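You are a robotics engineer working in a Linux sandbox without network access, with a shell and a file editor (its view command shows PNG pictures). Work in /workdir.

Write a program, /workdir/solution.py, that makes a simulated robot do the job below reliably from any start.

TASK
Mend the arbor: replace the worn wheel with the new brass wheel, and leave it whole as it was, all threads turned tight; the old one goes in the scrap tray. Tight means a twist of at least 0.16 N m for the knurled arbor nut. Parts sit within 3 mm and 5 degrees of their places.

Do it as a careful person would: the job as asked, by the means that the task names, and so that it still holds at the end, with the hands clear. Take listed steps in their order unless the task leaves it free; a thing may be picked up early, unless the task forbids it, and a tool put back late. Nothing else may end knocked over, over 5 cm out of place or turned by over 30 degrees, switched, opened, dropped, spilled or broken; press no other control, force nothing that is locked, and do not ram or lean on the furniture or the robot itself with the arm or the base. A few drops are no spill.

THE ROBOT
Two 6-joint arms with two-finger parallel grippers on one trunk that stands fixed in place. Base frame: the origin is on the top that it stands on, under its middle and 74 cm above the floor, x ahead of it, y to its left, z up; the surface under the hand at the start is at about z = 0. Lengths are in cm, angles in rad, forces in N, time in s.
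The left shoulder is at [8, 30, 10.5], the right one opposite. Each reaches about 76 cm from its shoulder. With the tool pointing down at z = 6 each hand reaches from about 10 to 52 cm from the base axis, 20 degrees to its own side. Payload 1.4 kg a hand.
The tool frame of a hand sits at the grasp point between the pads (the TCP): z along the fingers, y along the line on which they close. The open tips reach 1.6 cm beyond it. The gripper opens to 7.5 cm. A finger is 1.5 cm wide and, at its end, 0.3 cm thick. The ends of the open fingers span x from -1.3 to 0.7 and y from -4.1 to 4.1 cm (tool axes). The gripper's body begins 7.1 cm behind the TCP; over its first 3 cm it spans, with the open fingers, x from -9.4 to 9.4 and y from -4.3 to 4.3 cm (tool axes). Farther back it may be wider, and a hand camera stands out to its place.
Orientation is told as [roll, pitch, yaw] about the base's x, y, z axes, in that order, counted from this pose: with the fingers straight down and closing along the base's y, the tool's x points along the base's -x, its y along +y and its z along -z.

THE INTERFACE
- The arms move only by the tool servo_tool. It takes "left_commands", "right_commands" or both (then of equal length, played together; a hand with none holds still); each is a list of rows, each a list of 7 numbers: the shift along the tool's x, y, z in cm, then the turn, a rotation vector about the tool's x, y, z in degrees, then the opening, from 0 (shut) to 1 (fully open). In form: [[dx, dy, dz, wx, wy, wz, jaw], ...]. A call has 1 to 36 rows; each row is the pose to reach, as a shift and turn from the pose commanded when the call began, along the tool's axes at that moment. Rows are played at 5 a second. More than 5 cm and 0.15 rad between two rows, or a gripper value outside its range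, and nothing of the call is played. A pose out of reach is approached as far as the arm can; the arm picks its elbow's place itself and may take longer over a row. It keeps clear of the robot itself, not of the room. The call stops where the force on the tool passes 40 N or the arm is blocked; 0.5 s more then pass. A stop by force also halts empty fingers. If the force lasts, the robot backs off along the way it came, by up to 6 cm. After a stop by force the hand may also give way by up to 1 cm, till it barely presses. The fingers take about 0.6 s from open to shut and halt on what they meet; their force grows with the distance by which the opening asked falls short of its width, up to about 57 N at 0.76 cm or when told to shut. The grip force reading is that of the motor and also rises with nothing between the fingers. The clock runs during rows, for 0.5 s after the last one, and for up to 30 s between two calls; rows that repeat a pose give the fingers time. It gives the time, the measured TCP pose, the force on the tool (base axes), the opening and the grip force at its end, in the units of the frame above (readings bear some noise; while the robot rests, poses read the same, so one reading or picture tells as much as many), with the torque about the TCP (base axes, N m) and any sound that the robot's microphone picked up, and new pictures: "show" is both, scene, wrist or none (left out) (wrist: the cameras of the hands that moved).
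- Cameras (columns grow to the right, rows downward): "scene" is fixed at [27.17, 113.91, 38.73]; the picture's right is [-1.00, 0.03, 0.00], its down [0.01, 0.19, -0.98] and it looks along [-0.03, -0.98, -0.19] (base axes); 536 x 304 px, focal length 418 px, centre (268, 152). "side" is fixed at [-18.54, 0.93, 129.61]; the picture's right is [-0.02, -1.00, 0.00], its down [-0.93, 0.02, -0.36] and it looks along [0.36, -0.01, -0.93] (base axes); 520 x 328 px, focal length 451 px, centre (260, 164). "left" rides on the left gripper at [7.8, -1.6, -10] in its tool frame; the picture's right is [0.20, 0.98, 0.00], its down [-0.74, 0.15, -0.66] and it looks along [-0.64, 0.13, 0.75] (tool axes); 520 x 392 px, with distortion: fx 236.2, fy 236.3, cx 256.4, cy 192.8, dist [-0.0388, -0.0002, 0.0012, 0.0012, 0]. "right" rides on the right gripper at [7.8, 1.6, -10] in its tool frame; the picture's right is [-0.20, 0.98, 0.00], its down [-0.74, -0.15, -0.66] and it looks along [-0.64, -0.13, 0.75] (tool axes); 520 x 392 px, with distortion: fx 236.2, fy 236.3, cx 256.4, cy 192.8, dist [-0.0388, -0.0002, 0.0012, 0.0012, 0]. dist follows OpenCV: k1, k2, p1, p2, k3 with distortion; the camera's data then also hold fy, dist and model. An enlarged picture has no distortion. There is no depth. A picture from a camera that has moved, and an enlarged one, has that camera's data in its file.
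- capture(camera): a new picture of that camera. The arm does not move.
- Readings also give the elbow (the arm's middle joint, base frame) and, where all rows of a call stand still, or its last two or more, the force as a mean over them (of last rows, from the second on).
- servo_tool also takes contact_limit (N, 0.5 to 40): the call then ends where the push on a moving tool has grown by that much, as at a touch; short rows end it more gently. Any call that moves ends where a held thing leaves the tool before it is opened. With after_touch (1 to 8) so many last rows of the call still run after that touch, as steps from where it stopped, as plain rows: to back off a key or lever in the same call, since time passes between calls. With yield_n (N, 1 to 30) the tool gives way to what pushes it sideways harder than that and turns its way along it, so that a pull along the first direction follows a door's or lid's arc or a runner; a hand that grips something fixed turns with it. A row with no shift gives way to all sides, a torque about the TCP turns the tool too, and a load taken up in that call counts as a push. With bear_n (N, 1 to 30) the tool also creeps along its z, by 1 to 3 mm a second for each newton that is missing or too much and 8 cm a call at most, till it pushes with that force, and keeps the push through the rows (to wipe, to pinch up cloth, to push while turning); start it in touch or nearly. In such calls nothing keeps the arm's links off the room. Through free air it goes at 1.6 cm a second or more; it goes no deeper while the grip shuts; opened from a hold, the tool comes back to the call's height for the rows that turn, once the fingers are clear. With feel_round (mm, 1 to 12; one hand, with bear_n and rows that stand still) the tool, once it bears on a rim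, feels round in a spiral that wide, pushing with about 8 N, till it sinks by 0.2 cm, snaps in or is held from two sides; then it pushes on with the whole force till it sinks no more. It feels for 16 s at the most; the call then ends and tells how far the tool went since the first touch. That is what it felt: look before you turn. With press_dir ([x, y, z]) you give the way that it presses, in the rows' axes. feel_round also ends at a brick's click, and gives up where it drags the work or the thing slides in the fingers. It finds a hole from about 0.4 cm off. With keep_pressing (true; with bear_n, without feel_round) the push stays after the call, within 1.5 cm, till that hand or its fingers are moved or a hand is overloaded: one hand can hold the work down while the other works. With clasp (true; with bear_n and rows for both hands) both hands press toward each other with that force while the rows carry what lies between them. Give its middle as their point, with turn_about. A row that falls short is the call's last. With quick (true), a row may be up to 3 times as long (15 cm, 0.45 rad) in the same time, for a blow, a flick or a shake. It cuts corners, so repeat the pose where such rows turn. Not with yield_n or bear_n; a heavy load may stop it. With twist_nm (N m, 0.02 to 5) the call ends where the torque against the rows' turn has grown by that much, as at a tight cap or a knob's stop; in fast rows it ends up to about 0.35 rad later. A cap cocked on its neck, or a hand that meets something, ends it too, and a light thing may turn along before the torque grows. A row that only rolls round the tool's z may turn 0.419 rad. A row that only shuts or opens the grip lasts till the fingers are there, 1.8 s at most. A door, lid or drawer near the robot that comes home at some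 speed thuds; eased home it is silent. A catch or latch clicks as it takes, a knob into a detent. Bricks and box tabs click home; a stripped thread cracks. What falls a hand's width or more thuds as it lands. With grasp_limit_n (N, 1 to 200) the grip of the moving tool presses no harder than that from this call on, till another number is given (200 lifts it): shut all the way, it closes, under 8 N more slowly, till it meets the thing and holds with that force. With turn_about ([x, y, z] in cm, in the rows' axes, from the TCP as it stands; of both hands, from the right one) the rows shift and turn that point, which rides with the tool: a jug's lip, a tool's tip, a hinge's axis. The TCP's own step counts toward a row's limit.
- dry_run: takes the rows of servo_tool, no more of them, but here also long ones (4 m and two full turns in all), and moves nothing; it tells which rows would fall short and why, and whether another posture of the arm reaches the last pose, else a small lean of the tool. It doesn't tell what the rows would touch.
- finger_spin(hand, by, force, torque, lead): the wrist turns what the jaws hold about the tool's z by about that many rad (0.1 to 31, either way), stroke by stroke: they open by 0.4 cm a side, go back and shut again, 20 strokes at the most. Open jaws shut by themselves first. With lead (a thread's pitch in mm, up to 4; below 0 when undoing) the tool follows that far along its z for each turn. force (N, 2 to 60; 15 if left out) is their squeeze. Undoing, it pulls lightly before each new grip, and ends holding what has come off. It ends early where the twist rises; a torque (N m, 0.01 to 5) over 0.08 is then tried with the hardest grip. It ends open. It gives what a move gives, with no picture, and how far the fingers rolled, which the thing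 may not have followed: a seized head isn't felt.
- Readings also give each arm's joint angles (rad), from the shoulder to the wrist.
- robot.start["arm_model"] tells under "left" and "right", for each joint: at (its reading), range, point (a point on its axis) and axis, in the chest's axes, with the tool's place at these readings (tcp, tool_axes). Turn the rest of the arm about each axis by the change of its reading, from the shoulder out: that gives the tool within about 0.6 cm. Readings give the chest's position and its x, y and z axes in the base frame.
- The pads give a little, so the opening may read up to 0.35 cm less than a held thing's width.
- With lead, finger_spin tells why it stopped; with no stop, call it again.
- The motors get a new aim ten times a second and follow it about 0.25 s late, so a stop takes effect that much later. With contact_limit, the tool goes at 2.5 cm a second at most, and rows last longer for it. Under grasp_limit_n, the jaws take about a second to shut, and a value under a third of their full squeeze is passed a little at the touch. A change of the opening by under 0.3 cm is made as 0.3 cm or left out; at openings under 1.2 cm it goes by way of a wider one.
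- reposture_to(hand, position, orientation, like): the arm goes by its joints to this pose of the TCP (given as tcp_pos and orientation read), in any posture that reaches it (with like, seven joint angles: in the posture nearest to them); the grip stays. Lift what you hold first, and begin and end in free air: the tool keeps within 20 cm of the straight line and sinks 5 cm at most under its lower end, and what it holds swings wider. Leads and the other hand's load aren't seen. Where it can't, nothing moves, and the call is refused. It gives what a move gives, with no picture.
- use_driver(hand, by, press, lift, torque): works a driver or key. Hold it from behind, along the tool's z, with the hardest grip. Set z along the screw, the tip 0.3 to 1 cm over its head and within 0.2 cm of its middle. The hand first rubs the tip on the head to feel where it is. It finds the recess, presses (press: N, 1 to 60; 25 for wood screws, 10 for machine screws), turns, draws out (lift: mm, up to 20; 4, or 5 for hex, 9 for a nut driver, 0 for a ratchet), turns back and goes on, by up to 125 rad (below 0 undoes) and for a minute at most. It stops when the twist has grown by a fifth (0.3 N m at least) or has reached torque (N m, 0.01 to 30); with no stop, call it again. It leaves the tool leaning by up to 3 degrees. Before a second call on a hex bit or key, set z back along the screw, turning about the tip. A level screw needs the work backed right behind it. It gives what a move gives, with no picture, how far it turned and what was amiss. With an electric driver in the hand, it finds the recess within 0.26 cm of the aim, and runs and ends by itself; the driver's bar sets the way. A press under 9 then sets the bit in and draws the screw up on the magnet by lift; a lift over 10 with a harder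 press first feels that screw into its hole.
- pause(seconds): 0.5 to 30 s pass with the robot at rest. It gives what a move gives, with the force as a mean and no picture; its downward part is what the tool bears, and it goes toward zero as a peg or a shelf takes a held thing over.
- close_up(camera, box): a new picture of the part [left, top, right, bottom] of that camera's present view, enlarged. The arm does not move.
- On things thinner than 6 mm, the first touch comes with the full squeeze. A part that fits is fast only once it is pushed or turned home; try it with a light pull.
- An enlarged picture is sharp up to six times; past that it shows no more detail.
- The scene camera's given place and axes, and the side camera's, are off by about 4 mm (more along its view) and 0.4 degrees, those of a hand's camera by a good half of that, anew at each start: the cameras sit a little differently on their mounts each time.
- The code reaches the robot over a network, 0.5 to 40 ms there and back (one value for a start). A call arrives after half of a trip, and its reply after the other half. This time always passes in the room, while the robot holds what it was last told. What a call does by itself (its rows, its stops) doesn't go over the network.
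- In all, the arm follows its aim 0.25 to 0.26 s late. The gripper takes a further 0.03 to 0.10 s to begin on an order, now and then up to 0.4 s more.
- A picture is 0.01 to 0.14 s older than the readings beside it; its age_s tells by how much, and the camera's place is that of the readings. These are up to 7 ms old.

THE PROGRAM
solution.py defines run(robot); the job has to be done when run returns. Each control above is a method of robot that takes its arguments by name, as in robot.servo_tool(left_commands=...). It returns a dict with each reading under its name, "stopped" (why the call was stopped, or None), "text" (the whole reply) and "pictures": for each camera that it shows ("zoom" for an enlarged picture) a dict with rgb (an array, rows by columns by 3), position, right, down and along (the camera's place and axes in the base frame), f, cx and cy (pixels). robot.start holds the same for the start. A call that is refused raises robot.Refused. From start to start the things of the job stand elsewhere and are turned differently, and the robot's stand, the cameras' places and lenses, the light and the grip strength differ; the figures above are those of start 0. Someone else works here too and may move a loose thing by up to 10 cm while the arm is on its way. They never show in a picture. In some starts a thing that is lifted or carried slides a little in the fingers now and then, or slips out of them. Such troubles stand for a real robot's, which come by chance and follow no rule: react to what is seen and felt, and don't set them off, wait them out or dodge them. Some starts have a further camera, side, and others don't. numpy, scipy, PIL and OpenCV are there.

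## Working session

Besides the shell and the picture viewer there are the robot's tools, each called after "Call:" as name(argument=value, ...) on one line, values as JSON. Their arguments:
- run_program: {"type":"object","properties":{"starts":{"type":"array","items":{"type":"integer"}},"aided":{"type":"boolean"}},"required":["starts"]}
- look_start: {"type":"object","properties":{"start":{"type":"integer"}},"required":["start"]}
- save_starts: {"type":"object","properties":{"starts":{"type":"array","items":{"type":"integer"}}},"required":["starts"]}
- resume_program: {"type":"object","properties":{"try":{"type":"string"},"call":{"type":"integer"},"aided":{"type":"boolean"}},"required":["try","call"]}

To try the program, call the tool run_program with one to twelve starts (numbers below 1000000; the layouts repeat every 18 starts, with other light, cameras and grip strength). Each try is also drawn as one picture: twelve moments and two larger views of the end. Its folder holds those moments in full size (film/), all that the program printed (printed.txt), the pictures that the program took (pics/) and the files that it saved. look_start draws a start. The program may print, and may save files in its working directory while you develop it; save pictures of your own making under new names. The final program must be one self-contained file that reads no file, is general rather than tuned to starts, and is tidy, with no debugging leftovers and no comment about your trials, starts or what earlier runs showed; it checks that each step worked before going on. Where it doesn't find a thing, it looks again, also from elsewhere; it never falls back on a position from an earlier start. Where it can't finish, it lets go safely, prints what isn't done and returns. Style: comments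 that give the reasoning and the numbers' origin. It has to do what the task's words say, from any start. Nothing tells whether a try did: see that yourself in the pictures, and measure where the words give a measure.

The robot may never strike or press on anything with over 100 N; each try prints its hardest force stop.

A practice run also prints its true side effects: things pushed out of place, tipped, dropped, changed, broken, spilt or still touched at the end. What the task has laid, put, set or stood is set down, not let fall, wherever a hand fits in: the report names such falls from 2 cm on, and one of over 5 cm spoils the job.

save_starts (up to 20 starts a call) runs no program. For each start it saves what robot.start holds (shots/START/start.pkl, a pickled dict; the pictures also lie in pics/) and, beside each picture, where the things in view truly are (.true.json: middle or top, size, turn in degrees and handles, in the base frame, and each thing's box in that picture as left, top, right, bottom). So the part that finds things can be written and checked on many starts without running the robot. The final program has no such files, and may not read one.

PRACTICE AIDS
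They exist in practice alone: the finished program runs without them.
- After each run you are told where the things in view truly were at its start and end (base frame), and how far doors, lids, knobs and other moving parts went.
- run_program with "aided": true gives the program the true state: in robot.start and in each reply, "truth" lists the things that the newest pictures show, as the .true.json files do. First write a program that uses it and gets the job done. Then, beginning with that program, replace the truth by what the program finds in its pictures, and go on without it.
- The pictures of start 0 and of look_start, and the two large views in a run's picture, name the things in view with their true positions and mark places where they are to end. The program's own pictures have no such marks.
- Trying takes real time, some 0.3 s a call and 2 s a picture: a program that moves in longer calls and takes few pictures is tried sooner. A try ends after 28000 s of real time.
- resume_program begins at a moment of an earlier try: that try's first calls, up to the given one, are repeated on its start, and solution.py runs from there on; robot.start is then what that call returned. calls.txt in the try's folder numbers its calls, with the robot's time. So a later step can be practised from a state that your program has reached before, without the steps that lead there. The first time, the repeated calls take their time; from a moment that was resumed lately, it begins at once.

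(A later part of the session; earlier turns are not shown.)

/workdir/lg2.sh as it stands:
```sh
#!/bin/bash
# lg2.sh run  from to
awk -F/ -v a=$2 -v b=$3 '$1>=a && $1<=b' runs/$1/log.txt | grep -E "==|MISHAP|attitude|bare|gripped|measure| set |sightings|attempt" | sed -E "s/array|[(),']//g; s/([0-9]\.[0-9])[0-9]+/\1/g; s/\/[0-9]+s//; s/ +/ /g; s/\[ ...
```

```bash
cd /workdir && ./lg2.sh 026_start48 354 402; echo; ./lg2.sh 026_start48 490 545;  echo; ./lg2.sh 026_start45 247 262; echo;  ./lg2.sh 026_start45 562 816 | grep -v "attitude None"
```

```text
354 attitude [6.2 3.2 0.] -60 42 48.2 rank 0 4
354 == relocate flange [29. 16. 0.] 48.2 [6.2 3.2 0.] -60 42
355 attitude [29. 16. 0.] -15 42 10.2 rank 0 11
361 measure flange [29. 16. 0.] T[29.1 15.8 0.0] y-72 t0
363 measure flange [28.8 16.0 0.] T[29.1 15.8 0.0] y-72 t0
368 gripped [0.3 -0.4 0.0] [-0.8 1.2 6.2] 3.0 42.0
375 set flange [-0.2 -0.1 0.2] [-0.6 2.4 8.2] T[6.3 2.9 0.0] y-174 t1
378 == fetch flange
382 MISHAP flange a pose was out of reach [5.9 3.0 1.4] T[6.3 2.9 0.0] y-174 t0
384 [fly line glide]
388 MISHAP flange a pose was out of reach [5.8 3.0 1.5] T[6.3 2.9 0.0] y-174 t0
390 [fly line glide]
394 MISHAP flange a pose was out of reach [5.8 3.0 1.5] T[6.3 2.9 0.0] y-174 t0
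396 [fly line glide]
400 MISHAP flange a pose was out of reach [5.8 3.0 1.5] T[6.3 2.9 0.0] y-174 t0
402 [fly line glide]

490 attitude [33.2 9.5 0.] 30 18 66.9 rank 0 2
490 == relocate nut [17. -0.5 0.] 66.9 [33.2 9.5 0.] 30 18
491 attitude [17. -0.5 0.] -30 18 6.1 rank 0 10
497 measure nut [17. -0.5 0.] T[17.1 -0.6 0.0] y-18 t0
499 measure nut [16.9 -0.5 0.] T[17.1 -0.6 0.0] y-18 t0
504 gripped [-0.0 -0.4 -0.1] [-0.5 0.7 -0.1] 3.0 18.0
511 set nut [-0.9 0.4 -0.3] [-1.3 0.5 13.4] T[32. 9.5 0.1] y73 t8
514 == fetch nut
518 MISHAP nut stopped in row 8 left hand: the force on the tool passed its limit at 46 N the readings are from after the sto
520 [fly line glide]
524 MISHAP nut stopped in row 8 left hand: the force on the tool passed its limit at 48 N the readings are from after the sto
526 [fly line glide]
530 MISHAP nut stopped in row 8 left hand: the force on the tool passed its limit at 47 N the readings are from after the sto
532 [fly line glide]
536 MISHAP nut stopped in row 8 left hand: the force on the tool passed its limit at 46 N the readings are from after the sto
538 [fly line glide]
542 MISHAP nut stopped in row 7 left hand: the force on the tool passed its limit at 46 N the readings are from after the sto
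544 [fly line glide]

247 == fetch spacer
250 attitude [6.9 -0.0 0.] 105 -30 44.5 rank 0 5
255 measure spacer [6.9 -0.0 0.] T[6.6 -0.2 0.] y-39 t0
256 attitude None 1

562 attitude [33.2 -0.5 0.] 45 18 44.5 rank 0 22
562 == relocate spacer [6.9 -0.0 0.] 44.5 [33.2 -0.5 0.] 45 18
606 sightings spacer [[6.2 0. 0.] [26.5 24. 0.]] new [[6.2 -0.5 0.]]
622 attitude [26.5 24. 0.] -30 18 33.5 rank 0 15
627 measure spacer [26.5 24. 0.] 
629 measure spacer [27.2 27.7 0.] 
630 attitude [28.0 27.5 0.3] 105 18 17.2 rank 0 15
636 measure spacer [28.0 27.5 0.3] 
638 measure spacer [28.0 27.5 0.3] 
643 gripped [-0.0 0.0 0.1] [-1.1 0.2 0.2] 2.5 10.5
650 set spacer [-0.1 0.2 0.5] [0.5 -1.2 8.3] 
653 == fetch spacer
656 attitude [33.9 0.2 0.] -45 12 49.6 rank 0 18
661 measure spacer [33.9 0.2 0.] 
662 attitude [33.2 -0.6 0.4] -30 18 89.6 rank 0 6
668 measure spacer [33.2 -0.6 0.4] 
669 attitude [33.6 -1.4 0.3] -45 0 38.2 rank 0 37
675 measure spacer [33.6 -1.4 0.3] 
677 measure spacer [33.6 -1.4 0.3] 
681 MISHAP spacer the fingers closed to 0.0 cm not on the spacer [33.7 -1.3 1.1] 
683 [take_level pick_up grip]
716 sightings spacer [[62.2 25. 0.] [33.5 5.7 0.] [-2. 64.7 0.] [6.5 -0.2 0.] [10.2 59.2 0.] [-10. -20.2 0.] [22.2 -14. 0.] [
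745 sightings spacer [[33.5 5.7 0.] [6.2 0. 0.] [5. 64.7 0.] [-10. -13. 0.] [14.7 58.2 0.] [14. -15.5 0.] [30.5 64.7 0.] [11.
746 attitude [6.2 0. 0.] 105 -30 67.7 rank 0 1
751 measure spacer [6.2 0. 0.] T[6.6 -0.2 0.] y-39 t0
752 MISHAP spacer a pose was out of reach [6.0 0.1 5.3] T[6.6 -0.2 0.] y-39 t0
754 [take_level pick_up <genexpr> look_close line glide]
787 sightings spacer [[61.5 25. 0.] [33.5 5.7 0.] [6.2 0. 0.] [10.5 59. 0.] [-2.2 64.7 0.] [-10. -20.2 0.] [22. -13.5 0.] [-2
815 sightings spacer [[33.5 5.7 0.] [5.2 64.7 0.] [6.2 0. 0.] [-10. -13.2 0.] [14.7 58.5 0.] [14. -15.2 0.] [8.7 62.5 0.] [30
816 attitude [18.7 3.2 0.] -75 18 17.3 rank 0 18
816 == relocate stripping disc [21.5 25. 0.] 17.3 [18.7 3.2 0.] -75 18
```

```bash
cd /workdir && ./lg2.sh 026_start31 324 640 | grep -vE "lay_down|measure"; echo;  ./lg2.sh 026_start31 1138 1230 | grep -vE "lay_down|measure"; echo; ./lg2.sh 026_start40 379 696 | grep -vE "attitude None|lay_down"; ./lg2.sh 026_start48 680 740 | grep -E "bare|attit"
```

```text
324 == fetch stripping disc
327 attitude [7.7 -3.8 0.] 75 -30 40.2 rank 0 6
336 MISHAP stripping disc the hand met something above the stripping disc [6.6 -3.5 1.7] T[7.6 -3.7 0.0] y-20 t0
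338 [take_level pick_up]
371 sightings stripping disc [[7.5 -3.7 0.]] new [[7.2 -4.2 0.] [-1. -20.5 0.] [45.2 -10.7 0.]]
372 attitude [7.5 -3.7 0.] 75 -30 70.1 rank 0 3
381 MISHAP stripping disc the hand met something above the stripping disc [6.7 -3.4 1.6] T[7.6 -3.7 0.0] y-20 t0
383 [take_level pick_up]
416 sightings stripping disc [[7.5 -3.7 0.]] new [[7.2 -4.2 0.] [-1.2 -20.2 0.] [45.2 -10.7 0.]]
417 attitude [7.5 -3.7 0.] 105 -30 73.4 rank 0 2
423 MISHAP stripping disc a pose was out of reach [7.0 -3.6 5.8] T[7.6 -3.7 0.0] y-20 t0
425 [take_level pick_up <genexpr> look_close line glide]
458 sightings stripping disc [[7.5 -3.7 0.]] new [[7.5 -4.2 0.] [-1.2 -20. 0.] [45.2 -10.7 0.]]
459 attitude [7.5 -3.7 0.] -90 42 80.3 rank 0 1
471 gripped [-0.1 0.1 0.3] [2.9 -1.7 9.8] 5.4 42.0
473 attitude [26. 16. 0.] -30 35.0 14.1 rank 0 30
477 bare 0.9
480 set stripping disc [-0.4 0.0 -0.0] [-3.4 2.2 9.5] T[25.5 17.4 0.3] y94 t7
484 attitude [26. 16. 0.] 75 12 0.9 rank 0 66
497 gripped [0.1 -0.0 -0.0] [2.3 -1.8 -0.6] 5.4 12.0
499 attitude [26. 16. 0.] 60 12.0 7.0 rank 0 30
503 bare 1.0
506 set stripping disc [-0.4 0.2 -0.0] [-0.2 -0.2 9.2] T[25.6 16.6 0.0] y79 t2
510 attitude [8.5 1.2 0.] 90 -30 63.5 rank 0 3
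510 == relocate flange [33.5 14.5 0.] 63.5 [8.5 1.2 0.] 90 -30
511 attitude [33.5 14.5 0.] 60 -30 29.1 rank 0 4
524 gripped [-0.1 0.0 0.2] [-5. 1.8 2.8] 3.0 -30.0
531 set flange [-0.4 0.0 0.3] [3.3 0.4 6.9] T[8.9 1.5 0.0] y-93 t1
534 == fetch flange
537 attitude [9.2 1.9 0.] 90 -30 50.3 rank 0 12
549 gripped [-0.2 0.0 0.3] [0.7 1.9 4.8] 3.0 -30.0
551 attitude [35. 20.5 0.] -90 -30.0 26.6 rank 0 30
555 bare 0.2
584 MISHAP flange the spot for the flange is no longer bare [33.2 20.3 20.8] T[33.6 20.7 20.2] y-115 t47
589 attitude [35. 11.5 0.] 90 -30.0 22.2 rank 0 30
592 bare 0.3
621 MISHAP flange the spot for the flange is no longer bare [33.1 20.1 20.7] T[33.4 20.5 20.1] y-116 t46
626 attitude [35. 11.5 0.] 90 -30.0 22.2 rank 0 30
629 bare 0.3

1138 == fetch stripping disc
1141 attitude [26. 16. 0.] 75 12 0.9 rank 0 66
1147 attitude [28.8 13.7 1.1] 45 0 54.3 rank 0 16
1154 attitude [29.4 13.8 -0.] 60 0 30.9 rank 0 45
1167 gripped [0.1 -0.0 0.0] [-1.3 -0.4 -1.1] 5.4 0.0
1169 attitude [9.5 10. 0.] 30 0.0 16.7 rank 0 30
1173 bare 0.7
1202 MISHAP stripping disc the spot for the stripping disc is no longer bare [33.2 20.1 20.9] T[33.2 20.7 20.0] y22 t15
1207 attitude [15.5 7. 0.] -90 0.0 10.3 rank 0 30
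1210 bare 0.7

379 == fetch spacer
382 attitude [38. 19. 0.] -15 12 0.2 rank 0 61
387 measure spacer [38. 19. 0.] T[37.8 12. 0.] y40 t0
389 measure spacer [37.5 11.5 0.] T[37.8 12. 0.] y40 t0
390 attitude [37.6 11.3 0.] 90 -30 60.5 rank 0 3
396 measure spacer [37.6 11.3 0.] T[37.8 12. 0.] y40 t0
398 measure spacer [37.2 11.3 0.] T[37.8 12. 0.] y40 t0
403 gripped [0.0 0.0 -0.3] [-0.8 1.5 1.5] 2.2 -30.0
405 attitude [39.5 17.5 0.] 90 -30.0 22.0 rank 0 30
409 bare 0.5
438 MISHAP spacer the spot for the spacer is no longer bare [33.1 20.2 20.9] T[33.2 20.5 20.1] y-42 t43
443 attitude [26. 19. 0.] 60 -30.0 19.4 rank 0 30
446 bare 0.4
475 MISHAP spacer the spot for the spacer is no longer bare [33.1 20.2 20.9] T[33.1 20.5 20.1] y-39 t40
480 attitude [26. 19. 0.] 60 -30.0 19.4 rank 0 30
483 bare 0.4
512 MISHAP spacer the spot for the spacer is no longer bare [33.1 20.1 20.8] T[33.2 20.5 19.7] y-38 t37
517 attitude [26. 19. 0.] 60 -30.0 19.4 rank 0 30
520 bare 0.4
549 MISHAP spacer the spot for the spacer is no longer bare [33.0 20.2 20.9] T[33.1 20.5 19.7] y-38 t37
554 attitude [26. 19. 0.] 60 -30.0 19.4 rank 0 30
557 bare 0.3
586 MISHAP spacer the spot for the spacer is no longer bare [33.0 20.1 20.8] T[33. 20.5 19.6] y-37 t33
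591 attitude [26. 19. 0.] 60 -30.0 19.4 rank 0 30
594 bare 0.3
608 MISHAP spacer stopped in row 5 left hand: the held thing left the tool; the commanded pose is now the measured one [18.9 
642 sightings spacer [[61.2 26.2 0.] [11. 57.5 0.] [47.5 63. 0.] [57.7 25.2 0.] [22. -12.5 0.] [54. 34. 0.] [-2.7 63. 0.] [39
643 attitude [11. 57.5 0.] -105 0 31.4 rank 0 37
648 measure spacer [11. 57.5 0.] T[18.8 9. 0.] y134 t0
650 measure spacer [18.2 49.5 0.] T[18.8 9. 0.] y134 t0
651 measure spacer [21. 60. 0.] T[18.8 9. 0.] y134 t0
652 attitude [15.5 12.7 0.] 15 12 18.7 rank 0 88
658 measure spacer [15.5 12.7 0.] T[18.8 9. 0.] y134 t0
688 sightings spacer [[-8. 14.5 0.] [30.7 64.7 0.] [15.5 56.5 0.] [53.5 34. 0.] [8.7 61.2 0.] [51.7 54.7 0.] [19.2 41.2 0.] [
689 attitude [15.5 56.5 0.] 45 34 21.7 rank 0 60
694 measure spacer [15.5 56.5 0.] T[18.8 9. 0.] y134 t0
696 attitude [23.7 12. 0.] 30 34 16.1 rank 0 15
696 == relocate stripping disc [20. 8.5 0.] 16.0 [23.7 12. 0.] 30 34
683 attitude [30.9 24.9 0.] -90 0 18.6 rank 0 90
697 attitude [14. -0.5 0.] -30 0.0 16.2 rank 0 29
701 bare 0.8
730 MISHAP brass wheel the spot for the brass wheel is no longer bare [33.2 20.2 20.7] T[33.5 19.7 19.9] y-176 t12
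735 attitude [20. 17.5 0.] 60 0.0 12.4 rank 0 30
738 bare 0.8
```

```bash
cd /workdir && ls && wc -l src/*.py && cat build.sh final.sh && cat src/a_head.py
```

```text
__pycache__
ba1.py
build.sh
ed.py
final.sh
fit1.py
lg.sh
lg2.sh
lib1.py
lib2.py
m.sh
mont.py
old
pics
runs
shots
showlog.py
solution.py
src
start0
t_all.py
t_b.py
t_cal.py
t_cal2.py
t_cf.py
t_col.py
t_cr.py
t_dim.py
t_fin.py
t_held.py
t_hit.py
t_id.py
t_ly.py
t_map.py
t_map2.py
t_marg.py
t_nut.py
t_nut2.py
t_nut3.py
t_park.py
t_pl.py
t_sh.py
t_show.py
t_sp.py
t_st.py
t_sv.py
t_tk.py
t_tray.py
t_tray2.py
t_tray3.py
t_tray4.py
t_v.py
tools_list.py
tools_sum.py
view
vis1.py
  101 src/a_head.py
  222 src/b_arm.py
  270 src/c_vis.py
  350 src/d_scene.py
  471 src/e_job.py
   11 src/x1.py
   14 src/x2.py
   13 src/x3.py
   18 src/x4.py
   30 src/x5.py
   57 src/z_dev.py
 1557 total
#!/bin/bash
cd /workdir; cat src/[a-e]_*.py src/z_dev.py > solution.py; echo "MAXMISHAP=${1:-2}" >> solution.py; python3 -m py_compile solution.py
#!/bin/bash
cd /workdir; python3 - <<'PY'
import re,glob
s='\n\n\n'.join(open(f).read().strip('\n') for f in sorted(glob.glob('src/[a-e]_*.py')))+'\n'
s=re.sub(r'^ *(LOG|SAVE|MISHAP|DUMP)\(.*\n','',s,flags=re.M).replace('except Mishap as e:','except Mishap:')
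open('solution.py','w').write(s)
assert not re.search(r'LOG\(|TRUTH|SAVE\(|DUMP',s)
for i,l in enumerate(s.split('\n')):
    if len(l)>120:print('long',i+1,l[:60])
print(s.count('\n'),'lines')
PY
python3 -m py_compile solution.py; python3 -m pyflakes solution.py 2>/dev/null
"""Mend the arbor: swap its worn wheel for the brass wheel, with the left arm and its camera.

1. Look round, find the arbor, and calibrate arm and camera on it.
2. Undo the nut; lay nut, flange, disc and spacer on bare table; lay the worn wheel in the tray.
3. Slide on brass wheel, spacer, disc and flange; run the nut down and turn it tight.

Lengths are in cm and forces in N; angles are in rad, but spin, pitch and lean are in degrees.
"""
import copy
import itertools
from collections import namedtuple

import cv2
import numpy as np
from scipy import ndimage
from scipy.optimize import least_squares
from scipy.spatial.transform import Rotation

UP = np.array([0.0, 0.0, 1.0])
DOWN = np.diag([-1.0, 1.0, -1.0])  # the tool's axes at orientation [0, 0, 0]


class Mishap(Exception):
    """A step went wrong in a way that a fresh look and another attempt may mend."""


class GiveUp(Exception):
    """The job cannot be finished."""


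def turn(vector):
    """The matrix of a rotation vector."""
    return cv2.Rodrigues(np.asarray(vector, float))[0]


def turn_vector(matrix):
    return Rotation.from_matrix(matrix).as_rotvec()


def length(vectors):
    return np.linalg.norm(vectors, axis=-1)


def ring(radius, z, count=72):
    """Points on a level circle about the z axis."""
    angle = np.arange(count) * 2 * np.pi / count
    return np.c_[radius * np.cos(angle), radius * np.sin(angle), np.full(count, z)]


def lathe(*profile):
    """Points on a round body, from (radius, height) pairs."""
    return np.vstack([ring(radius, z) for radius, z in profile])


# ---------------------------------------------------------------- the things of the job

# All sizes are those of the parts themselves; where anything lies is found by looking.
# seat: height of the underside on the assembled arbor. hold: height of the pinch above the
# underside, which leaves the fingertips a millimetre clear. pattern: the colours at given radii
# of the top face. bodies: shapes whose outlines show as edges (rim, hub, bore).
Part = namedtuple("Part", "name radius height seat hold pattern bodies")
NUT = Part("nut", 1.6, 1.7, 12.96, 1.2, [(1.1, "brass")],
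           [lathe((1.59, 0.67), (1.59, 1.68)), ring(0.55, 1.75)])
FLANGE = Part("flange", 1.6, 0.9, 12.04, 0.8, [(1.1, "steel")],
              [ring(1.62, 0.78), ring(0.56, 0.9)])
DISC = Part("stripping disc", 2.8, 1.3, 10.72, 0.85, [(1.2, "purple"), (2.3, "purple")],
            [lathe((2.84, 0.17), (2.84, 1.11)), ring(0.55, 1.3)])
SPACER = Part("spacer", 1.2, 1.2, 9.5, 0.85, [(0.9, "black")],
              [lathe((1.2, 0.03), (1.2, 1.13)), ring(0.55, 1.2)])
WORN = Part("worn wheel", 2.8, 1.2, 8.3, 0.85, [(1.1, "rust"), (2.3, "dark")],
            [ring(1.77, 1.0), ring(0.55, 1.2)])
BRASS = Part("brass wheel", 2.8, 1.2, 8.3, 0.85, [(1.1, "steel"), (2.3, "brass")],
             [ring(1.77, 1.0), ring(0.55, 1.2)])
PARTS = [NUT, FLANGE, DISC, SPACER, WORN, BRASS]
# How else a part that fell may look, and whether that is upside down: the nut shows its boss, and
# the flange on edge its whole rim, which on the flat mirrors the table.
OTHER_LOOKS = {
    NUT.name: [(NUT._replace(bodies=[lathe((1.59, 0.02), (1.59, 1.03)), ring(1.08, 1.66)]), -1)],
    FLANGE.name: [(FLANGE._replace(bodies=[lathe((1.6, 0.08), (1.6, 0.82)), ring(0.56, 0.9)]), 1)]}
SHAFT_TOP = 14.37
THREAD_PITCH = 0.15
THREAD_LENGTH = 0.92  # the nut's way from tight to free; above that it rests on a plain pilot
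PLATE = np.array([[x, y, 0.61] for x in (-4, 4) for y in (-5.5, 5.5)])  # top of the green foot
TRAY_SIZE, TRAY_RIM, TRAY_FLOOR = (10, 12), 2.8, 0.4


def fingertip(opening, side):
    """The corners of a finger's last 2 cm, in the tool's frame."""
    corners = [(0.7, 0, 1.6), (0.7, 0.27, 1.6), (-0.5, 0, 1.6), (0.7, 0, -0.4), (0.7, 0.65, -0.4), (-2, 0, -0.4)]
    return (corners + np.array([0, opening / 2, 0])) * [1, side, 1]


def hand_points(opening):
    """Points on fingers, their carriages, the body and the camera that could meet something, in the tool's frame."""
    finger = [(0.7, 1.6, -2.8), (-3.5, 0.9, -0.8), (-6.4, 1.7, -2.9), (-6.4, 0, -2.9), (0.7, 2.6, -5), (-4.5, 2.6, -5),
              (-9.4, 2.6, -5), (-9.4, 0, -5)] + np.array([0, opening / 2, 0])
    half = np.vstack([fingertip(opening, 1), finger, (-9.4, 1.3, -7), (-4.5, 1.5, -7), (1, 1.5, -7)])
    camera = [(x, y, -9.5) for x in (6.4, 9.4) for y in (-3, 0)] + [(3.5, -1, -11)]
    return np.vstack([half, half * [1, -1, 1], camera])
```

```bash
cd /workdir && cat src/b_arm.py
```

```text
# ---------------------------------------------------------------- the arm

JOINTS = [0, 1, 3, 4, 5, 6]  # the readings list seven joints, of which the third is fixed
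# Friction holds each joint this far behind its command (half of the measured hysteresis).
DRAG = np.array([6, 18, 17, 12, 10, 9]) * 1e-3
FULL_OPENING = 7.5
GRIP_DEPTH = 1.3  # parts are pinched this far beyond the TCP; the fingertips then touch 0.75 lower


class Chain:
    """Kinematics of the left arm, from the robot's own description of it."""

    def __init__(self, start):
        model, chest = start["arm_model"]["left"], np.array(start["chest position"])
        self.zero = np.array(model["at"])[JOINTS]
        self.low, self.high = np.array(model["range"])[JOINTS].T
        self.points = np.array(model["point"])[JOINTS] + chest
        self.axes = np.array(model["axis"], float)[JOINTS]
        self.axes /= length(self.axes)[:, None]
        self.tcp = np.array(model["tcp"]) + chest
        self.tool = Rotation.from_matrix(np.array(model["tool_axes"]).T).as_matrix()

    def corrected(self, offsets, tilt, rise):
        """This chain with errors in the joints' zeros, on a stand that is tilted and raised."""
        new, lean = copy.copy(self), turn([*tilt, 0])
        new.zero = self.zero - offsets
        new.points, new.tcp = self.points @ lean.T + rise * UP, lean @ self.tcp + rise * UP
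        new.axes, new.tool = self.axes @ lean.T, lean @ self.tool
        return new

    def walk(self, q):
        """The TCP, the tool's axes, and each joint's point and axis at the joint angles q."""
        spun, shift, points, axes = np.eye(3), np.zeros(3), [], []
        for point, axis, angle in zip(self.points, self.axes, q - self.zero):
            points.append(spun @ point + shift)
            axes.append(spun @ axis)
            spun = spun @ turn(axis * angle)
            shift = points[-1] - spun @ point
        return spun @ self.tcp + shift, spun @ self.tool, np.array(points), np.array(axes)

    def pose(self, q):
        return self.walk(q)[:2]

    def solve(self, tcp, tool, seed):
        """Joint angles for a pose, or None where it leaves no room to overcome the drag."""
        q = np.array(seed, float)
        for _ in range(40):
            now, axes_now, points, axes = self.walk(q)
            error = np.r_[tcp - now, 20 * turn_vector(tool @ axes_now.T)]  # a 20 cm hand
            if np.abs(error).max() < 2e-3:
                return q if np.all((q > self.low + DRAG + 0.012) & (q < self.high - DRAG - 0.012)) else None
            slope = np.vstack([np.cross(axes, now - points).T, 20 * axes.T])
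            step = np.linalg.solve(slope.T @ slope + 0.05 * np.eye(6), slope.T @ error)
            q += step * min(1, 0.4 / np.abs(step).max())
        return None

    def bearing(self, point):
        """The direction from the arm's foot to a point."""
        away = point - self.points[0]
        return np.arctan2(away[1], away[0])

    def reach(self, point, spin, pitch, lean=0):
        """Joint angles that bring the grip to a point, or None.

        The fingers are pitched from the vertical, away from the arm's foot at spin 0; spin swings
        that about the vertical, so a held part stays level. Lean tips all of it farther outward.
        """
        bearing = self.bearing(point)
        spin, pitch, lean = np.radians([spin, pitch, lean])
        tool = turn(bearing * UP) @ turn([0, -lean, 0]) @ turn(spin * UP) @ turn([0, -pitch, 0]) @ DOWN
        seed = self.zero + [-bearing, 0, 0, 0, 0, spin]
        return self.solve(point - GRIP_DEPTH * tool[:, 2], tool, seed)

    def reach_leaning(self, point, spin, pitch):
        """As reach, with the least lean that will do: high up the wrist cannot point straight down."""
        for lean in range(0, 60, 4):
            q = self.reach(point, spin, pitch, lean)
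            if q is not None:
                return q
        return None


class Arm:
    """Moves the left arm along paths of joint angles.

    servo_tool takes steps from the commanded pose, which no reading tells, so the commanded joint
    angles are kept in `aim`. `q` holds the measured ones, and `chain` says where these truly are.
    """

    def __init__(self, robot):
        self.robot = robot
        self.nominal = self.chain = Chain(robot.start)
        self.read(robot.start)
        self.aim, self.opening = self.q, FULL_OPENING

    def read(self, reply):
        self.q = np.array(reply["left_joint angles"])[JOINTS]
        self.width = reply["left_grip_width"]
        self.force = np.array(reply["left_wrist_force"])
        self.twist = reply["left_ft_torque"][2]

    def grip_point(self):
        tcp, tool = self.chain.pose(self.q)
        return tcp + GRIP_DEPTH * tool[:, 2]

    def attitude(self):
        """The hand's present spin and pitch."""
        tool = self.chain.pose(self.q)[1]
        closing = turn(-self.chain.bearing(self.grip_point()) * UP) @ tool[:, 1]
        return np.degrees([np.arctan2(-closing[0], closing[1]), np.arcsin(-tool[2, 0])])

    def rows(self, path):
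        tcp, tool = self.nominal.pose(self.aim)
        jaw = min(1.0, self.opening / FULL_OPENING)
        return [np.r_[tool.T @ (at - tcp), np.degrees(turn_vector(tool.T @ axes)), jaw].tolist()
                for at, axes in map(self.nominal.pose, path)]

    def divide(self, path):
        """The path from the present aim on, in steps within a row's 5 cm and 0.15 rad."""
        steps = [self.aim]
        for goal in path:
            count = 1
            while True:
                part = np.linspace(steps[-1], goal, count + 1)
                poses = [self.nominal.pose(q) for q in part]
                size = max(max(length(a[0] - b[0]) / 3.5, length(turn_vector(a[1].T @ b[1])) / 0.145)
                           for a, b in zip(poses, poses[1:]))
                if size <= 1:
                    break
                count = int(np.ceil(count * size))
            steps.extend(part[1:])
        return steps[1:]

    def play(self, path, **options):
        """Command these joint angles one after the other; a Mishap if the robot cuts that short."""
        steps = self.divide(path)
        for first in range(0, len(steps), 36):
            part = steps[first:first + 36]
            reply = self.robot.servo_tool(left_commands=self.rows(part), **options)
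            self.read(reply)
            self.aim = part[-1]
            if reply["stopped"] or "out of reach" in reply["text"]:
                self.aim = self.q
                raise Mishap(reply["stopped"] or "a pose was out of reach")

    def forget_aim(self):
        """After a stop the commanded pose is known only to within the drag: name it anew."""
        tcp, tool = self.nominal.pose(self.q)
        aim = self.q
        self.read(self.robot.reposture_to(
            hand="left", position=tcp.tolist(), like=np.insert(aim, 2, 0).tolist(),
            orientation=Rotation.from_matrix(tool @ DOWN).as_euler("xyz").tolist()))
        self.aim = aim

    def allows(self, path):
        """Whether the robot would follow this path without meeting itself."""
        steps = self.divide(path)
        steps = steps[::-(len(steps) // 37 + 1)][::-1]  # thinned to a call's 36 rows, keeping the last
        return "every row is in reach" in self.robot.dry_run(left_commands=self.rows(steps))["text"]

    def glide(self, path, **options):
        """Follow a path to a millimetre or two, each joint commanded ahead by its drag."""
        if any(q is None for q in path):
            raise Mishap("a pose is beyond the arm's joints")
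        path = np.array([self.q, *path])
        way = np.clip(np.diff(path, axis=0) / 3e-4, -1, 1)
        aims = list(path + DRAG * np.vstack([way[:1], way]))
        self.play(aims + aims[-1:], **options)

    def line(self, goal, step=0.6):
        """Glide straight to the pose of these joint angles, `step` cm a row."""
        if goal is None:
            raise Mishap("a pose is beyond the arm's joints")
        (start, axes), (end, end_axes) = self.chain.pose(self.q), self.chain.pose(goal)
        swing = turn_vector(end_axes @ axes.T)
        count = int(max(2, np.ceil(length(end - start) / step), np.ceil(length(swing) / 0.1)))
        path = []
        for share in np.arange(1, count + 1) / count:
            near = self.q + share * (goal - self.q)
            q = self.chain.solve(start + share * (end - start), turn(share * swing) @ axes, near)
            path.append(near if q is None else q)
        self.glide(path)

    def settle(self, goal, within=0.15, nudges=2):
        """Nudge the joints that stuck short of their goal or slid past it."""
        for _ in range(nudges):
            if length(self.chain.pose(goal)[0] - self.chain.pose(self.q)[0]) < within:
                return
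            error, lead = goal - self.q, self.aim - self.q
            pulling = lead * np.sign(error) > 0.6 * DRAG
            aim = np.where(pulling, self.aim + 0.9 * error, goal + 0.85 * DRAG * np.sign(error))
            aim = np.where(np.abs(error) > 1.5e-3, aim, self.q + 0.8 * lead)
            aim = np.clip(aim, goal - 1.6 * DRAG, goal + 1.6 * DRAG)  # more would lean on what stops the hand
            self.play([(self.aim + aim) / 2, aim, aim])

    def creep(self, point, settle=False):
        """A short, fine move of the grip to a point, at spin 0.

        The first joint has 2 mm of backlash at the hand, so the wrist's roll makes the sideways
        part instead: the grip is only 4.4 cm off its axis.
        """
        points, axes = self.chain.walk(self.q)[2:]
        grip = self.grip_point()
        q = self.q.copy()
        q[5] += ((point - grip) @ axes[1]) / (np.cross(axes[5], grip - points[5]) @ axes[1])
        tool = self.chain.pose(q)[1]
        goal = self.chain.solve(point - GRIP_DEPTH * tool[:, 2], tool, q)
        self.line(goal, step=0.15)
        if settle:
            self.settle(goal, within=0.08)

    def open(self, width):
        """Take the strain off the joints, so that the hand does not spring, and open the fingers."""
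        self.play([self.q])
        self.opening = min(width, FULL_OPENING)
        self.play([self.aim])

    def close(self, force):
        self.opening = 0
        self.play([self.aim], grasp_limit_n=force)
```

```bash
cd /workdir && cat src/d_scene.py
```

```text
# ---------------------------------------------------------------- knowing the bench

PITCH = 12  # upright fingers could not lift a part clear of the shaft: the wrist's range ends there
MOST_PITCH = 35  # beyond it, either way, the camera or the fingers' carriages would meet the table
TRAVEL = 17.5  # height of the grip between places; what it holds clears the nut by 1.5 cm
CLEARANCE = 1.9  # the fingers open this much wider than a part; a wheel leaves no more
AHEAD = (260, 130), 1.5  # middle and zoom of the view that holds the fingertips and what is under them
SLACK = np.array([3.5, 1.5, 2, 2, 3, 2]) * 1e-3  # backlash in each joint, which the motors' readings miss

# A way for the hand down to a place; path holds the joint angles at a few heights.
Way = namedtuple("Way", "cost place spin pitch path")


class Bench:
    """What the hand camera has found out, and the ways of the hand between the things."""

    def __init__(self, arm):
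        self.arm, start = arm, arm.robot.start
        shot = start["pictures"]["left"]
        tool = Rotation.from_euler("xyz", start["left_orientation"]).as_matrix() @ DOWN
        self.mount = (tool.T @ np.subtract(shot["position"], start["left_tcp_pos"]),
                      tool.T @ np.array([shot["right"], shot["down"], shot["along"]]).T)
        self.foot = arm.chain.points[0] * [1, 1, 0]
        self.wood = self.arbor = self.arbor_axes = None
        self.views = self.first_views = []  # pictures that tell where the table is bare
        self.bare = None  # a map of that
        self.best_spot = None  # for laying down a large part
        self.places = {}  # where each loose part was last seen or laid, by name
        self.troubles = []  # joint angles at which something went wrong
        self.decoys = {}  # other things that look like a part, by its name

    def camera(self, q, chain=None, mount=None):
        tcp, tool = (chain or self.arm.chain).pose(q)
        place, axes = mount or self.mount
        return tcp + tool @ place, tool @ axes

    def prepare(self, picture):
        picture.eye, picture.axes = self.camera(picture.q)
        if self.wood is not None:
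            picture.sort_colours(self.wood)
        return picture

    def look(self, middle=(260, 196), zoom=1):
        size = np.array(self.arm.robot.start["pictures"]["left"]["rgb"].shape[1::-1])
        half = size / zoom / 2
        middle = np.clip(middle, half, size - half)
        reply = self.arm.robot.close_up(camera="left", box=[int(v) for v in (*(middle - half), *(middle + half))])
        return self.prepare(Picture(reply["pictures"]["zoom"], self.arm.q))

    def look_at(self, point, radius):
        """A picture enlarged so as to show `radius` cm round a point."""
        shot = self.arm.robot.start["pictures"]["left"]
        eye, axes = self.camera(self.arm.q)
        seen = (point - eye) @ axes
        return self.look([shot["cx"], shot["cy"]] + shot["f"] * seen[:2] / seen[2],
                         np.clip(shot["cy"] / shot["f"] * seen[2] / radius, 1, 6))

    def way_up(self):
        """The joint angles at the travel height over the hand, with less spin where the wrist's range ends."""
        arm = self.arm
        above = np.r_[arm.grip_point()[:2], TRAVEL]
        choices = (arm.chain.reach_leaning(above, *arm.attitude() * [share, 1]) for share in (1, 0.9, 0.7, 0))
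        return next((q for q in choices if q is not None), arm.q)

    def fly(self, place, spin=0, pitch=PITCH, height=TRAVEL):
        """Rise to the travel height, then swing over a place."""
        arm = self.arm
        if arm.grip_point()[2] < TRAVEL - 1:
            arm.line(self.way_up(), step=1.5)
        goal = arm.chain.reach_leaning(np.r_[place[:2], height], spin, pitch)
        if goal is None or arm.grip_point()[2] < TRAVEL - 2:
            raise Mishap("a place is out of the arm's reach")
        arm.play([goal + DRAG * np.clip((goal - arm.q) / 0.01, -1, 1)] * 3)

    def survey(self, shift=0):
        """Look over the table within reach from well above the arbor; `shift` degrees give other viewpoints."""
        # Each stop is a distance and a bearing from the arm's foot, and a spin: to see by the foot, look sideways.
        stops = [(30, 0, 0), (28, 25, 0), (20, 30, 80), (20, 0, 0), (20, -15, -90), (20, -25, 0), (20, -50, 0),
                 (20, -75, 90), (20, -85, 0), (34, -85, 0), (42, -72, 0), (34, -60, 0), (31, -40, 0), (29, -20, 0)]
        views = []
        for radius, bearing, spin in stops:
            self.fly(self.foot + radius * turn(np.radians(bearing + shift) * UP)[:, 0], spin, height=21)
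            views.append(self.look())
        if self.wood is None:  # the top of each picture looks straight down, mostly on bare table
            self.wood = [np.median([p.red[:60] for p in views]), np.median([p.blue[:60] for p in views])]
        self.map_table(views)

    def map_table(self, views):
        """Note where the table is bare. The tray's floor counts too, but not its 3 mm walls.

        Wooden boards have the table's hue, but are a good third brighter where no shade falls on them.
        """
        self.views = [self.prepare(picture) for picture in views]
        wood, pale, red = (np.array([view.covers(colour) for view in views]) for colour in ("wood", "pale", "red"))
        table = (wood & pale).sum(0) < 0.4 * wood.sum(0)
        self.bare = table | red.any(0) & (room_in(table) < -0.6)

    def room_for(self, part, place=None):
        """A map of how far each point of the table is from all things but this part at this place."""
        bare = self.bare if place is None else self.bare | (length((TABLE - place)[..., :2]) < part.radius + 0.7)
        for other in PARTS:
            if other is not part and other.name in self.places:
                bare = bare & (length(TABLE - self.places[other.name]) > other.radius)
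        return room_in(bare)

    def find_arbor(self):
        """Find the purple disc that stands over a green foot; the leaflet's pictures don't fit that."""
        for shift in (0, -10):
            self.survey(shift)
            self.first_views = self.first_views or self.views
            score = sum(ring_shares(p, "purple", 2.0, 11.5) * ring_shares(p, "green", 3.5, 0.6)
                        * (1 - ring_shares(p, "purple", 4.5, 11.5)) for p in self.views)
            if any(self.calibrate(place) for place in peaks(score, 0.3)[:2]):
                for sighting in peaks(resemblance(self.views, BRASS), 0.5)[:1]:
                    self.places[BRASS.name] = sighting
                self.best_spot = self.way_to_bare_spot(DISC, PITCH).place
                return
        raise GiveUp("the arbor was not found")

    def calibrate(self, place):
        """Fit the errors of joints, stand and camera mount to views of the arbor from all round.

        From then on, positions count from the true table top and the arbor stands upright.
        """
        arm, views, outward = self.arm, [], (place - self.foot) / length(place - self.foot)
        for back, spin, pitch in [(7, 0, 12), (1, 45, 10), (1, 90, 10), (1, 0, 22),
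                                  (1, -45, 10), (1, -90, 10), (3, 0, 6), (0, 0, 12)]:
            self.fly(place - back * outward, spin, pitch, height=18)
            views.append(self.look(*AHEAD))
        middles = []
        for picture in views:
            blobs, count = ndimage.label(picture.masks["purple"])
            if not count:
                return False
            blob = np.argwhere(blobs == 1 + np.argmax(np.bincount(blobs.ravel())[1:]))
            middles.append(cv2.minEnclosingCircle(blob[:, ::-1].astype(np.float32))[0])

        # Unknowns: five joint zeros, the stand's tilt and height, the camera's shift and turn, the
        # arbor's x, y and turn, and last each view's backlash. The first joint's zero only turns
        # the whole picture of the world, so it need not be known.
        def model(x):
            return (arm.nominal.corrected(np.r_[0, x[:5]], x[5:7], x[7]),
                    (self.mount[0] + x[8:11], turn(x[11:14]) @ self.mount[1]), np.r_[x[14:16], 0], turn(x[16] * UP))

        def from_arbor(x):
            chain, mount, arbor, axes = model(x)
            slacks = x[17:].reshape(-1, 6) if len(x) > 17 else np.zeros(len(views))
            cameras = [self.camera(picture.q + slack, chain, mount) for picture, slack in zip(views, slacks)]
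            return [(axes.T @ (eye - arbor), axes.T @ turned) for eye, turned in cameras], mount

        def cameras(x):
            each, mount = from_arbor(x)
            return [camera for one in each for camera in (one, one, one, mount, mount)]

        def rough_misfit(x):
            seen = [p.pixels((DISC.seat + DISC.height / 2) * UP, camera) for p, camera in zip(views, from_arbor(x)[0])]
            return np.r_[np.subtract(seen, middles).ravel() / 2, (x - guess) / doubt]

        guess = np.r_[np.zeros(14), place[:2], 0]
        doubt = np.r_[0.02, 0.02, 0.04, 0.04, 0.06, 0.015, 0.015, 0.7, [0.3] * 3, [0.004] * 3, 5, 5, 3]
        x = least_squares(rough_misfit, guess, x_scale=doubt).x
        corners = np.vstack([PLATE * [share, share, 1] for share in (0.7, 0.8, 0.9)])
        each = from_arbor(x)[0]
        x[16] = max(np.radians(range(-90, 90, 3)), key=lambda angle: sum(
            sample(p.masks["green"], p.pixels(corners @ turn(angle * UP).T, camera), 0).sum()
            for p, camera in zip(views, each)))
        # The survey's pictures were taken with the first joint turned, which shows the stand's tilt.
        views += [p for p in self.views if p.shows("purple", place + ring(2, DISC.seat + DISC.height)).mean() > 0.5]
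        outlines = [Outline(p, body, p.masks[colour]) for p in views for body, colour in (
            (DISC.bodies[0] + DISC.seat * UP, "purple"), (PLATE, "green"), (NUT.bodies[0] + NUT.seat * UP, "yellow"),
            (fingertip(arm.width, 1), "finger"), (fingertip(arm.width, -1), "finger"))]
        x = fit_outlines(outlines, cameras, guess, doubt, (16, 8), x)[0]
        zeros = np.zeros(6 * len(views))
        x, shares = fit_outlines(outlines, cameras, np.r_[guess, zeros], np.r_[doubt, np.tile(SLACK, len(views))],
                                 (8, 4, 2), np.r_[x, zeros])
        LOG('cal', np.degrees(x[:7]), x[7:11], x[14:17], shares.reshape(-1, 5).mean(0), len(views), shares.reshape(-1, 5)[8:, :3].mean(1), (x[17:].reshape(-1, 6).std(0) * 1e3).round(1))
        if shares.reshape(-1, 5)[:, :3].mean(0).min() < 0.3:  # about 0.6 of each is in plain view
            return False
        arm.chain, self.mount, self.arbor, self.arbor_axes = model(x)
        self.map_table(self.views + views[:len(middles)])
        return True

    def look_at_arbor(self):
        """A picture in which the arbor's foot has taken the backlash out of the camera's place."""
        picture = self.look(*AHEAD)

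        def cameras(slack):
            eye, axes = self.camera(picture.q + slack)
            return [(self.arbor_axes.T @ (eye - self.arbor), self.arbor_axes.T @ axes)]

        slack = fit_outlines([Outline(picture, PLATE, picture.masks["green"])], cameras, np.zeros(6), SLACK, (5, 2))[0]
        picture.eye, picture.axes = self.camera(picture.q + slack)
        return picture

    def seen_clear(self, points):
        """For each point, whether some picture saw bare table through it."""
        return np.max([picture.shows("wood", points) for picture in self.views], 0) > 0.5

    def crowding(self, q, part, room):
        """A cost for the hand, open for this part, being near things; infinite where it would strike one."""
        tcp, tool = self.arm.chain.pose(q)
        points = tcp + hand_points(2 * part.radius + CLEARANCE) @ tool.T
        z = points[:, 2]

        def gap(place, radius, height):
            return np.maximum(length(points[:, :2] - place[:2]) - radius, z - height).min()

        to_arbor = min(gap(self.arbor, 3.6, 5), gap(self.arbor, 2.8, SHAFT_TOP))  # its foot block and wheels
        to_trunk = min(gap([0, 0], 5, 9), gap([0, 0], 2.5, 60))  # the robot itself keeps the hand off it
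        # Where no picture saw past them, small things may stand 8 cm tall. Above that there are only
        # the leaflets, which lean away from the robot by a third of their height.
        beside, behind = on_map(room, points), on_map(room, points - np.outer(z, [1 / 3, 0, 0]))
        clear = self.seen_clear(points + ring(1, 0, 4)[:, None]).all(0)
        to_loose = np.select([clear, z > 8.5], [beside + z / 2, np.maximum(beside, behind)], beside).min()
        if to_arbor < 0.3 or np.min(beside + z / 3, where=z > 5, initial=0) < -2.5:
            return np.inf
        return 4 * max(0, 2 - to_arbor) ** 2 + 4 * max(0, 2.5 - to_trunk) + 8 * max(0, 1 - to_loose)

    def approaches(self, part, place, pitches, spins):
        """The ways down to a part at this place, best first."""
        chain, ways, point, room = self.arm.chain, [], place + part.hold * UP, self.room_for(part, place)
        for spin, pitch in itertools.product(spins, pitches):
            # The command runs up to 1.2 cm below the hand, so the robot has to allow that, too.
            near, low, beyond = (chain.reach(point + above * UP, spin, pitch) for above in (4, 0, -1.2))
            if near is None or low is None or beyond is None:
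                continue
            high = chain.reach_leaning(np.r_[point[:2], TRAVEL], spin, pitch)
            if high is not None:
                path = [high, (high + near) / 2, near, low]
                cost = sum(self.crowding(q, part, room) for q in path) + abs(spin) / 90 + abs(pitch - PITCH) / 3
                cost += 10 * sum(np.abs(low - q).max() < 0.35 for q in self.troubles)
                ways.append(Way(cost, place, spin, pitch, path + [beyond]))
        return sorted((way for way in ways if way.cost < np.inf), key=lambda way: way.cost)

    def best_of(self, ways):
        """The cheapest of these ways that the robot allows, or None."""
        up, ways = self.way_up(), sorted(ways, key=lambda way: way.cost)
        way = next((way for way in ways if self.arm.allows([up] + way.path)), None)
        LOG('  attitude', way and (way.place, way.spin, way.pitch, round(way.cost, 1), 'rank', [w is way for w in ways].index(True)), len(ways))
        return way

    def tilts(self, part, axis, way):
        """By how many degrees a part's axis leans ahead and aside, as seen by the hand on this way."""
        ahead, aside, up = axis @ turn((self.arm.chain.bearing(way.place) + np.radians(way.spin)) * UP)
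        # Only the nut has a right side up. The hand can tip a part farther backward than forward.
        period = 360 if part is NUT else 180
        tilt = (np.degrees(np.arctan2(ahead, up)) + period / 2 + 20) % period - period / 2 - 20
        return tilt, np.degrees(np.arcsin(aside))

    def way_to_take(self, part, place, axis):
        """The best way to a part, or None. A tilted one is pinched across its level diameter, so
        that a change of pitch can right it."""
        ways = []
        for way in self.approaches(part, place, (-30, 0, PITCH, 18, 26, 34, 42), range(-105, 106, 15)):
            ahead, aside = self.tilts(part, axis, way)
            level = way.pitch + ahead
            if abs(aside) < 18 and way.cost < 70:
                regrip = 0 if PITCH <= level <= 18 else 4 + max(0, abs(level) - MOST_PITCH)
                ways.append(way._replace(cost=way.cost + abs(aside) / 2 + regrip))
        return self.best_of(ways)

    def way_to_bare_spot(self, part, pitch):
        """The way to a spot with room for a part and the fingers.

        Handiest are roomy spots near the arbor but not beyond it, away from the trunk, and well within
        reach. Small parts leave the best one to the large ones.
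        """
        spots, room = TABLE[::6, ::6], self.room_for(part)[::6, ::6] - part.radius
        from_foot, from_arbor, from_trunk = length(spots - self.foot), length(spots - self.arbor), length(spots)
        drawbacks = [from_arbor / 3, 2 * (3.5 - room), (spots[..., 0] - self.arbor[0] + 5) / 4,
                     (20 - from_trunk) / 2, (np.abs(from_foot - 31) - 6) / 2]
        if part.radius < DISC.radius:
            drawbacks.append(2 * (DISC.radius + part.radius + 3 - length(spots - self.best_spot)))
        bother = np.clip(drawbacks, 0, None).sum(0)
        usable = (room > 1.6) & (from_foot > 16) & (from_foot < 45) & (from_arbor > 10) & (from_trunk > 13)
        ranked = sorted(np.argwhere(usable & self.seen_clear(spots)), key=lambda cell: bother[tuple(cell)])
        way = self.best_of([way._replace(cost=way.cost + bother[row, column]) for row, column in ranked[:60:2]
                            for way in self.approaches(part, spots[row, column], [pitch], range(-90, 91, 30))[:1]])
        if way is None:
            raise Mishap("there is no bare spot for the " + part.name)
        return way

    def find_tray(self):
        """The middle of the tray, from the pictures at hand or else from new ones."""
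        for shift in (None, 0, -10):
            if shift is not None:
                self.survey(shift)
            middle = tray_in(self.views)
            if middle is not None:
                return middle
        raise GiveUp("the scrap tray was not found")

    def unclaimed(self, places, part):
        """Those of these places within the arm's reach where no other part is known to lie."""
        taken = [place for name, place in self.places.items() if name != part.name]
        return [place for place in places
                if length(place - self.foot) < 58 and all(length(place - other) > 1.8 for other in taken)]

    def changes(self):
        """A map of where the latest survey shows something, and the first one, from the same stops, only ground."""
        before, now = (np.array([self.prepare(picture).shows("ground", TABLE + UP) for picture in views]) > 0.5
                       for views in (self.first_views, self.views))
        return ndimage.gaussian_filter((before & ~now).sum(0) / (2 + before.sum(0)), 0.6 / CELL)

    def candidates(self, part):
        """Places where a loose part may lie: the last known one, then those that new looks show.

        What resembled it while it still was on the arbor is something else. A part on edge
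        resembles nothing, but shows as a change.
        """
        if part.name in self.places:
            yield self.places[part.name]
        decoys = 0 if part is BRASS else ndimage.maximum_filter(resemblance(self.first_views, part), int(2 / CELL))
        for shift in (0, -10):
            self.survey(shift)
            score = (resemblance(self.views, part) - decoys) * (room_in(self.bare) > -part.radius - 1.5)
            LOG('  sightings', part.name, self.unclaimed(peaks(score, 0.4), part), 'new', shift or self.unclaimed(peaks(self.changes(), 0.3), part))
            yield from self.unclaimed(peaks(score, 0.4), part)[:3]
            if not shift:
                yield from self.unclaimed(peaks(self.changes(), 0.3), part)[:3]

    def measure(self, part, place, askew=False, before=None):
        """Enlarge a place: the part's Lie there, or None.

        While its colour stays there, the Lie from a moment `before` stands against a poorer view.
        """
        picture = self.look_at(place + part.height * UP, 6.5)
        SAVE('table', picture, part, self, place)
        LOG('  measure', part.name, place, TRUTH(part))
        middles = [rough + part.height / 2 * UP for rough in sightings(picture, part)
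                   if length((rough - place)[:2]) < 2.5]
        near = TABLE[length((TABLE - place)[..., :2]) < part.radius + 2] + (place[2] + part.hold) * UP
        coloured = near[np.max([picture.shows(colour, near) for _, colour in part.pattern], 0) > 0.5]
        if len(coloured) * CELL ** 2 > part.radius * part.height:  # half of what it shows edge on
            middles.append(coloured.mean(0))
        lie = next(filter(None, (fit_lying(picture, part, middle, askew) for middle in middles)), None)
        if before and any(length((middle - place)[:2]) < 1.5 for middle in middles):
            if not lie or length(lie.axis - before.axis) > 0.3 and lie.merit < before.merit:
                return before
        return lie

    def locate(self, part, place, before):
        """Measure a part at a place, or as far round it as someone may have pushed it; else None."""
        lie = self.measure(part, place, askew=True, before=before)
        if lie:
            return lie
        around = self.unclaimed(sightings(self.look(), part), part)
        return next(filter(None, (self.measure(part, rough) for rough in around if length(rough - place) < 13)), None)
```

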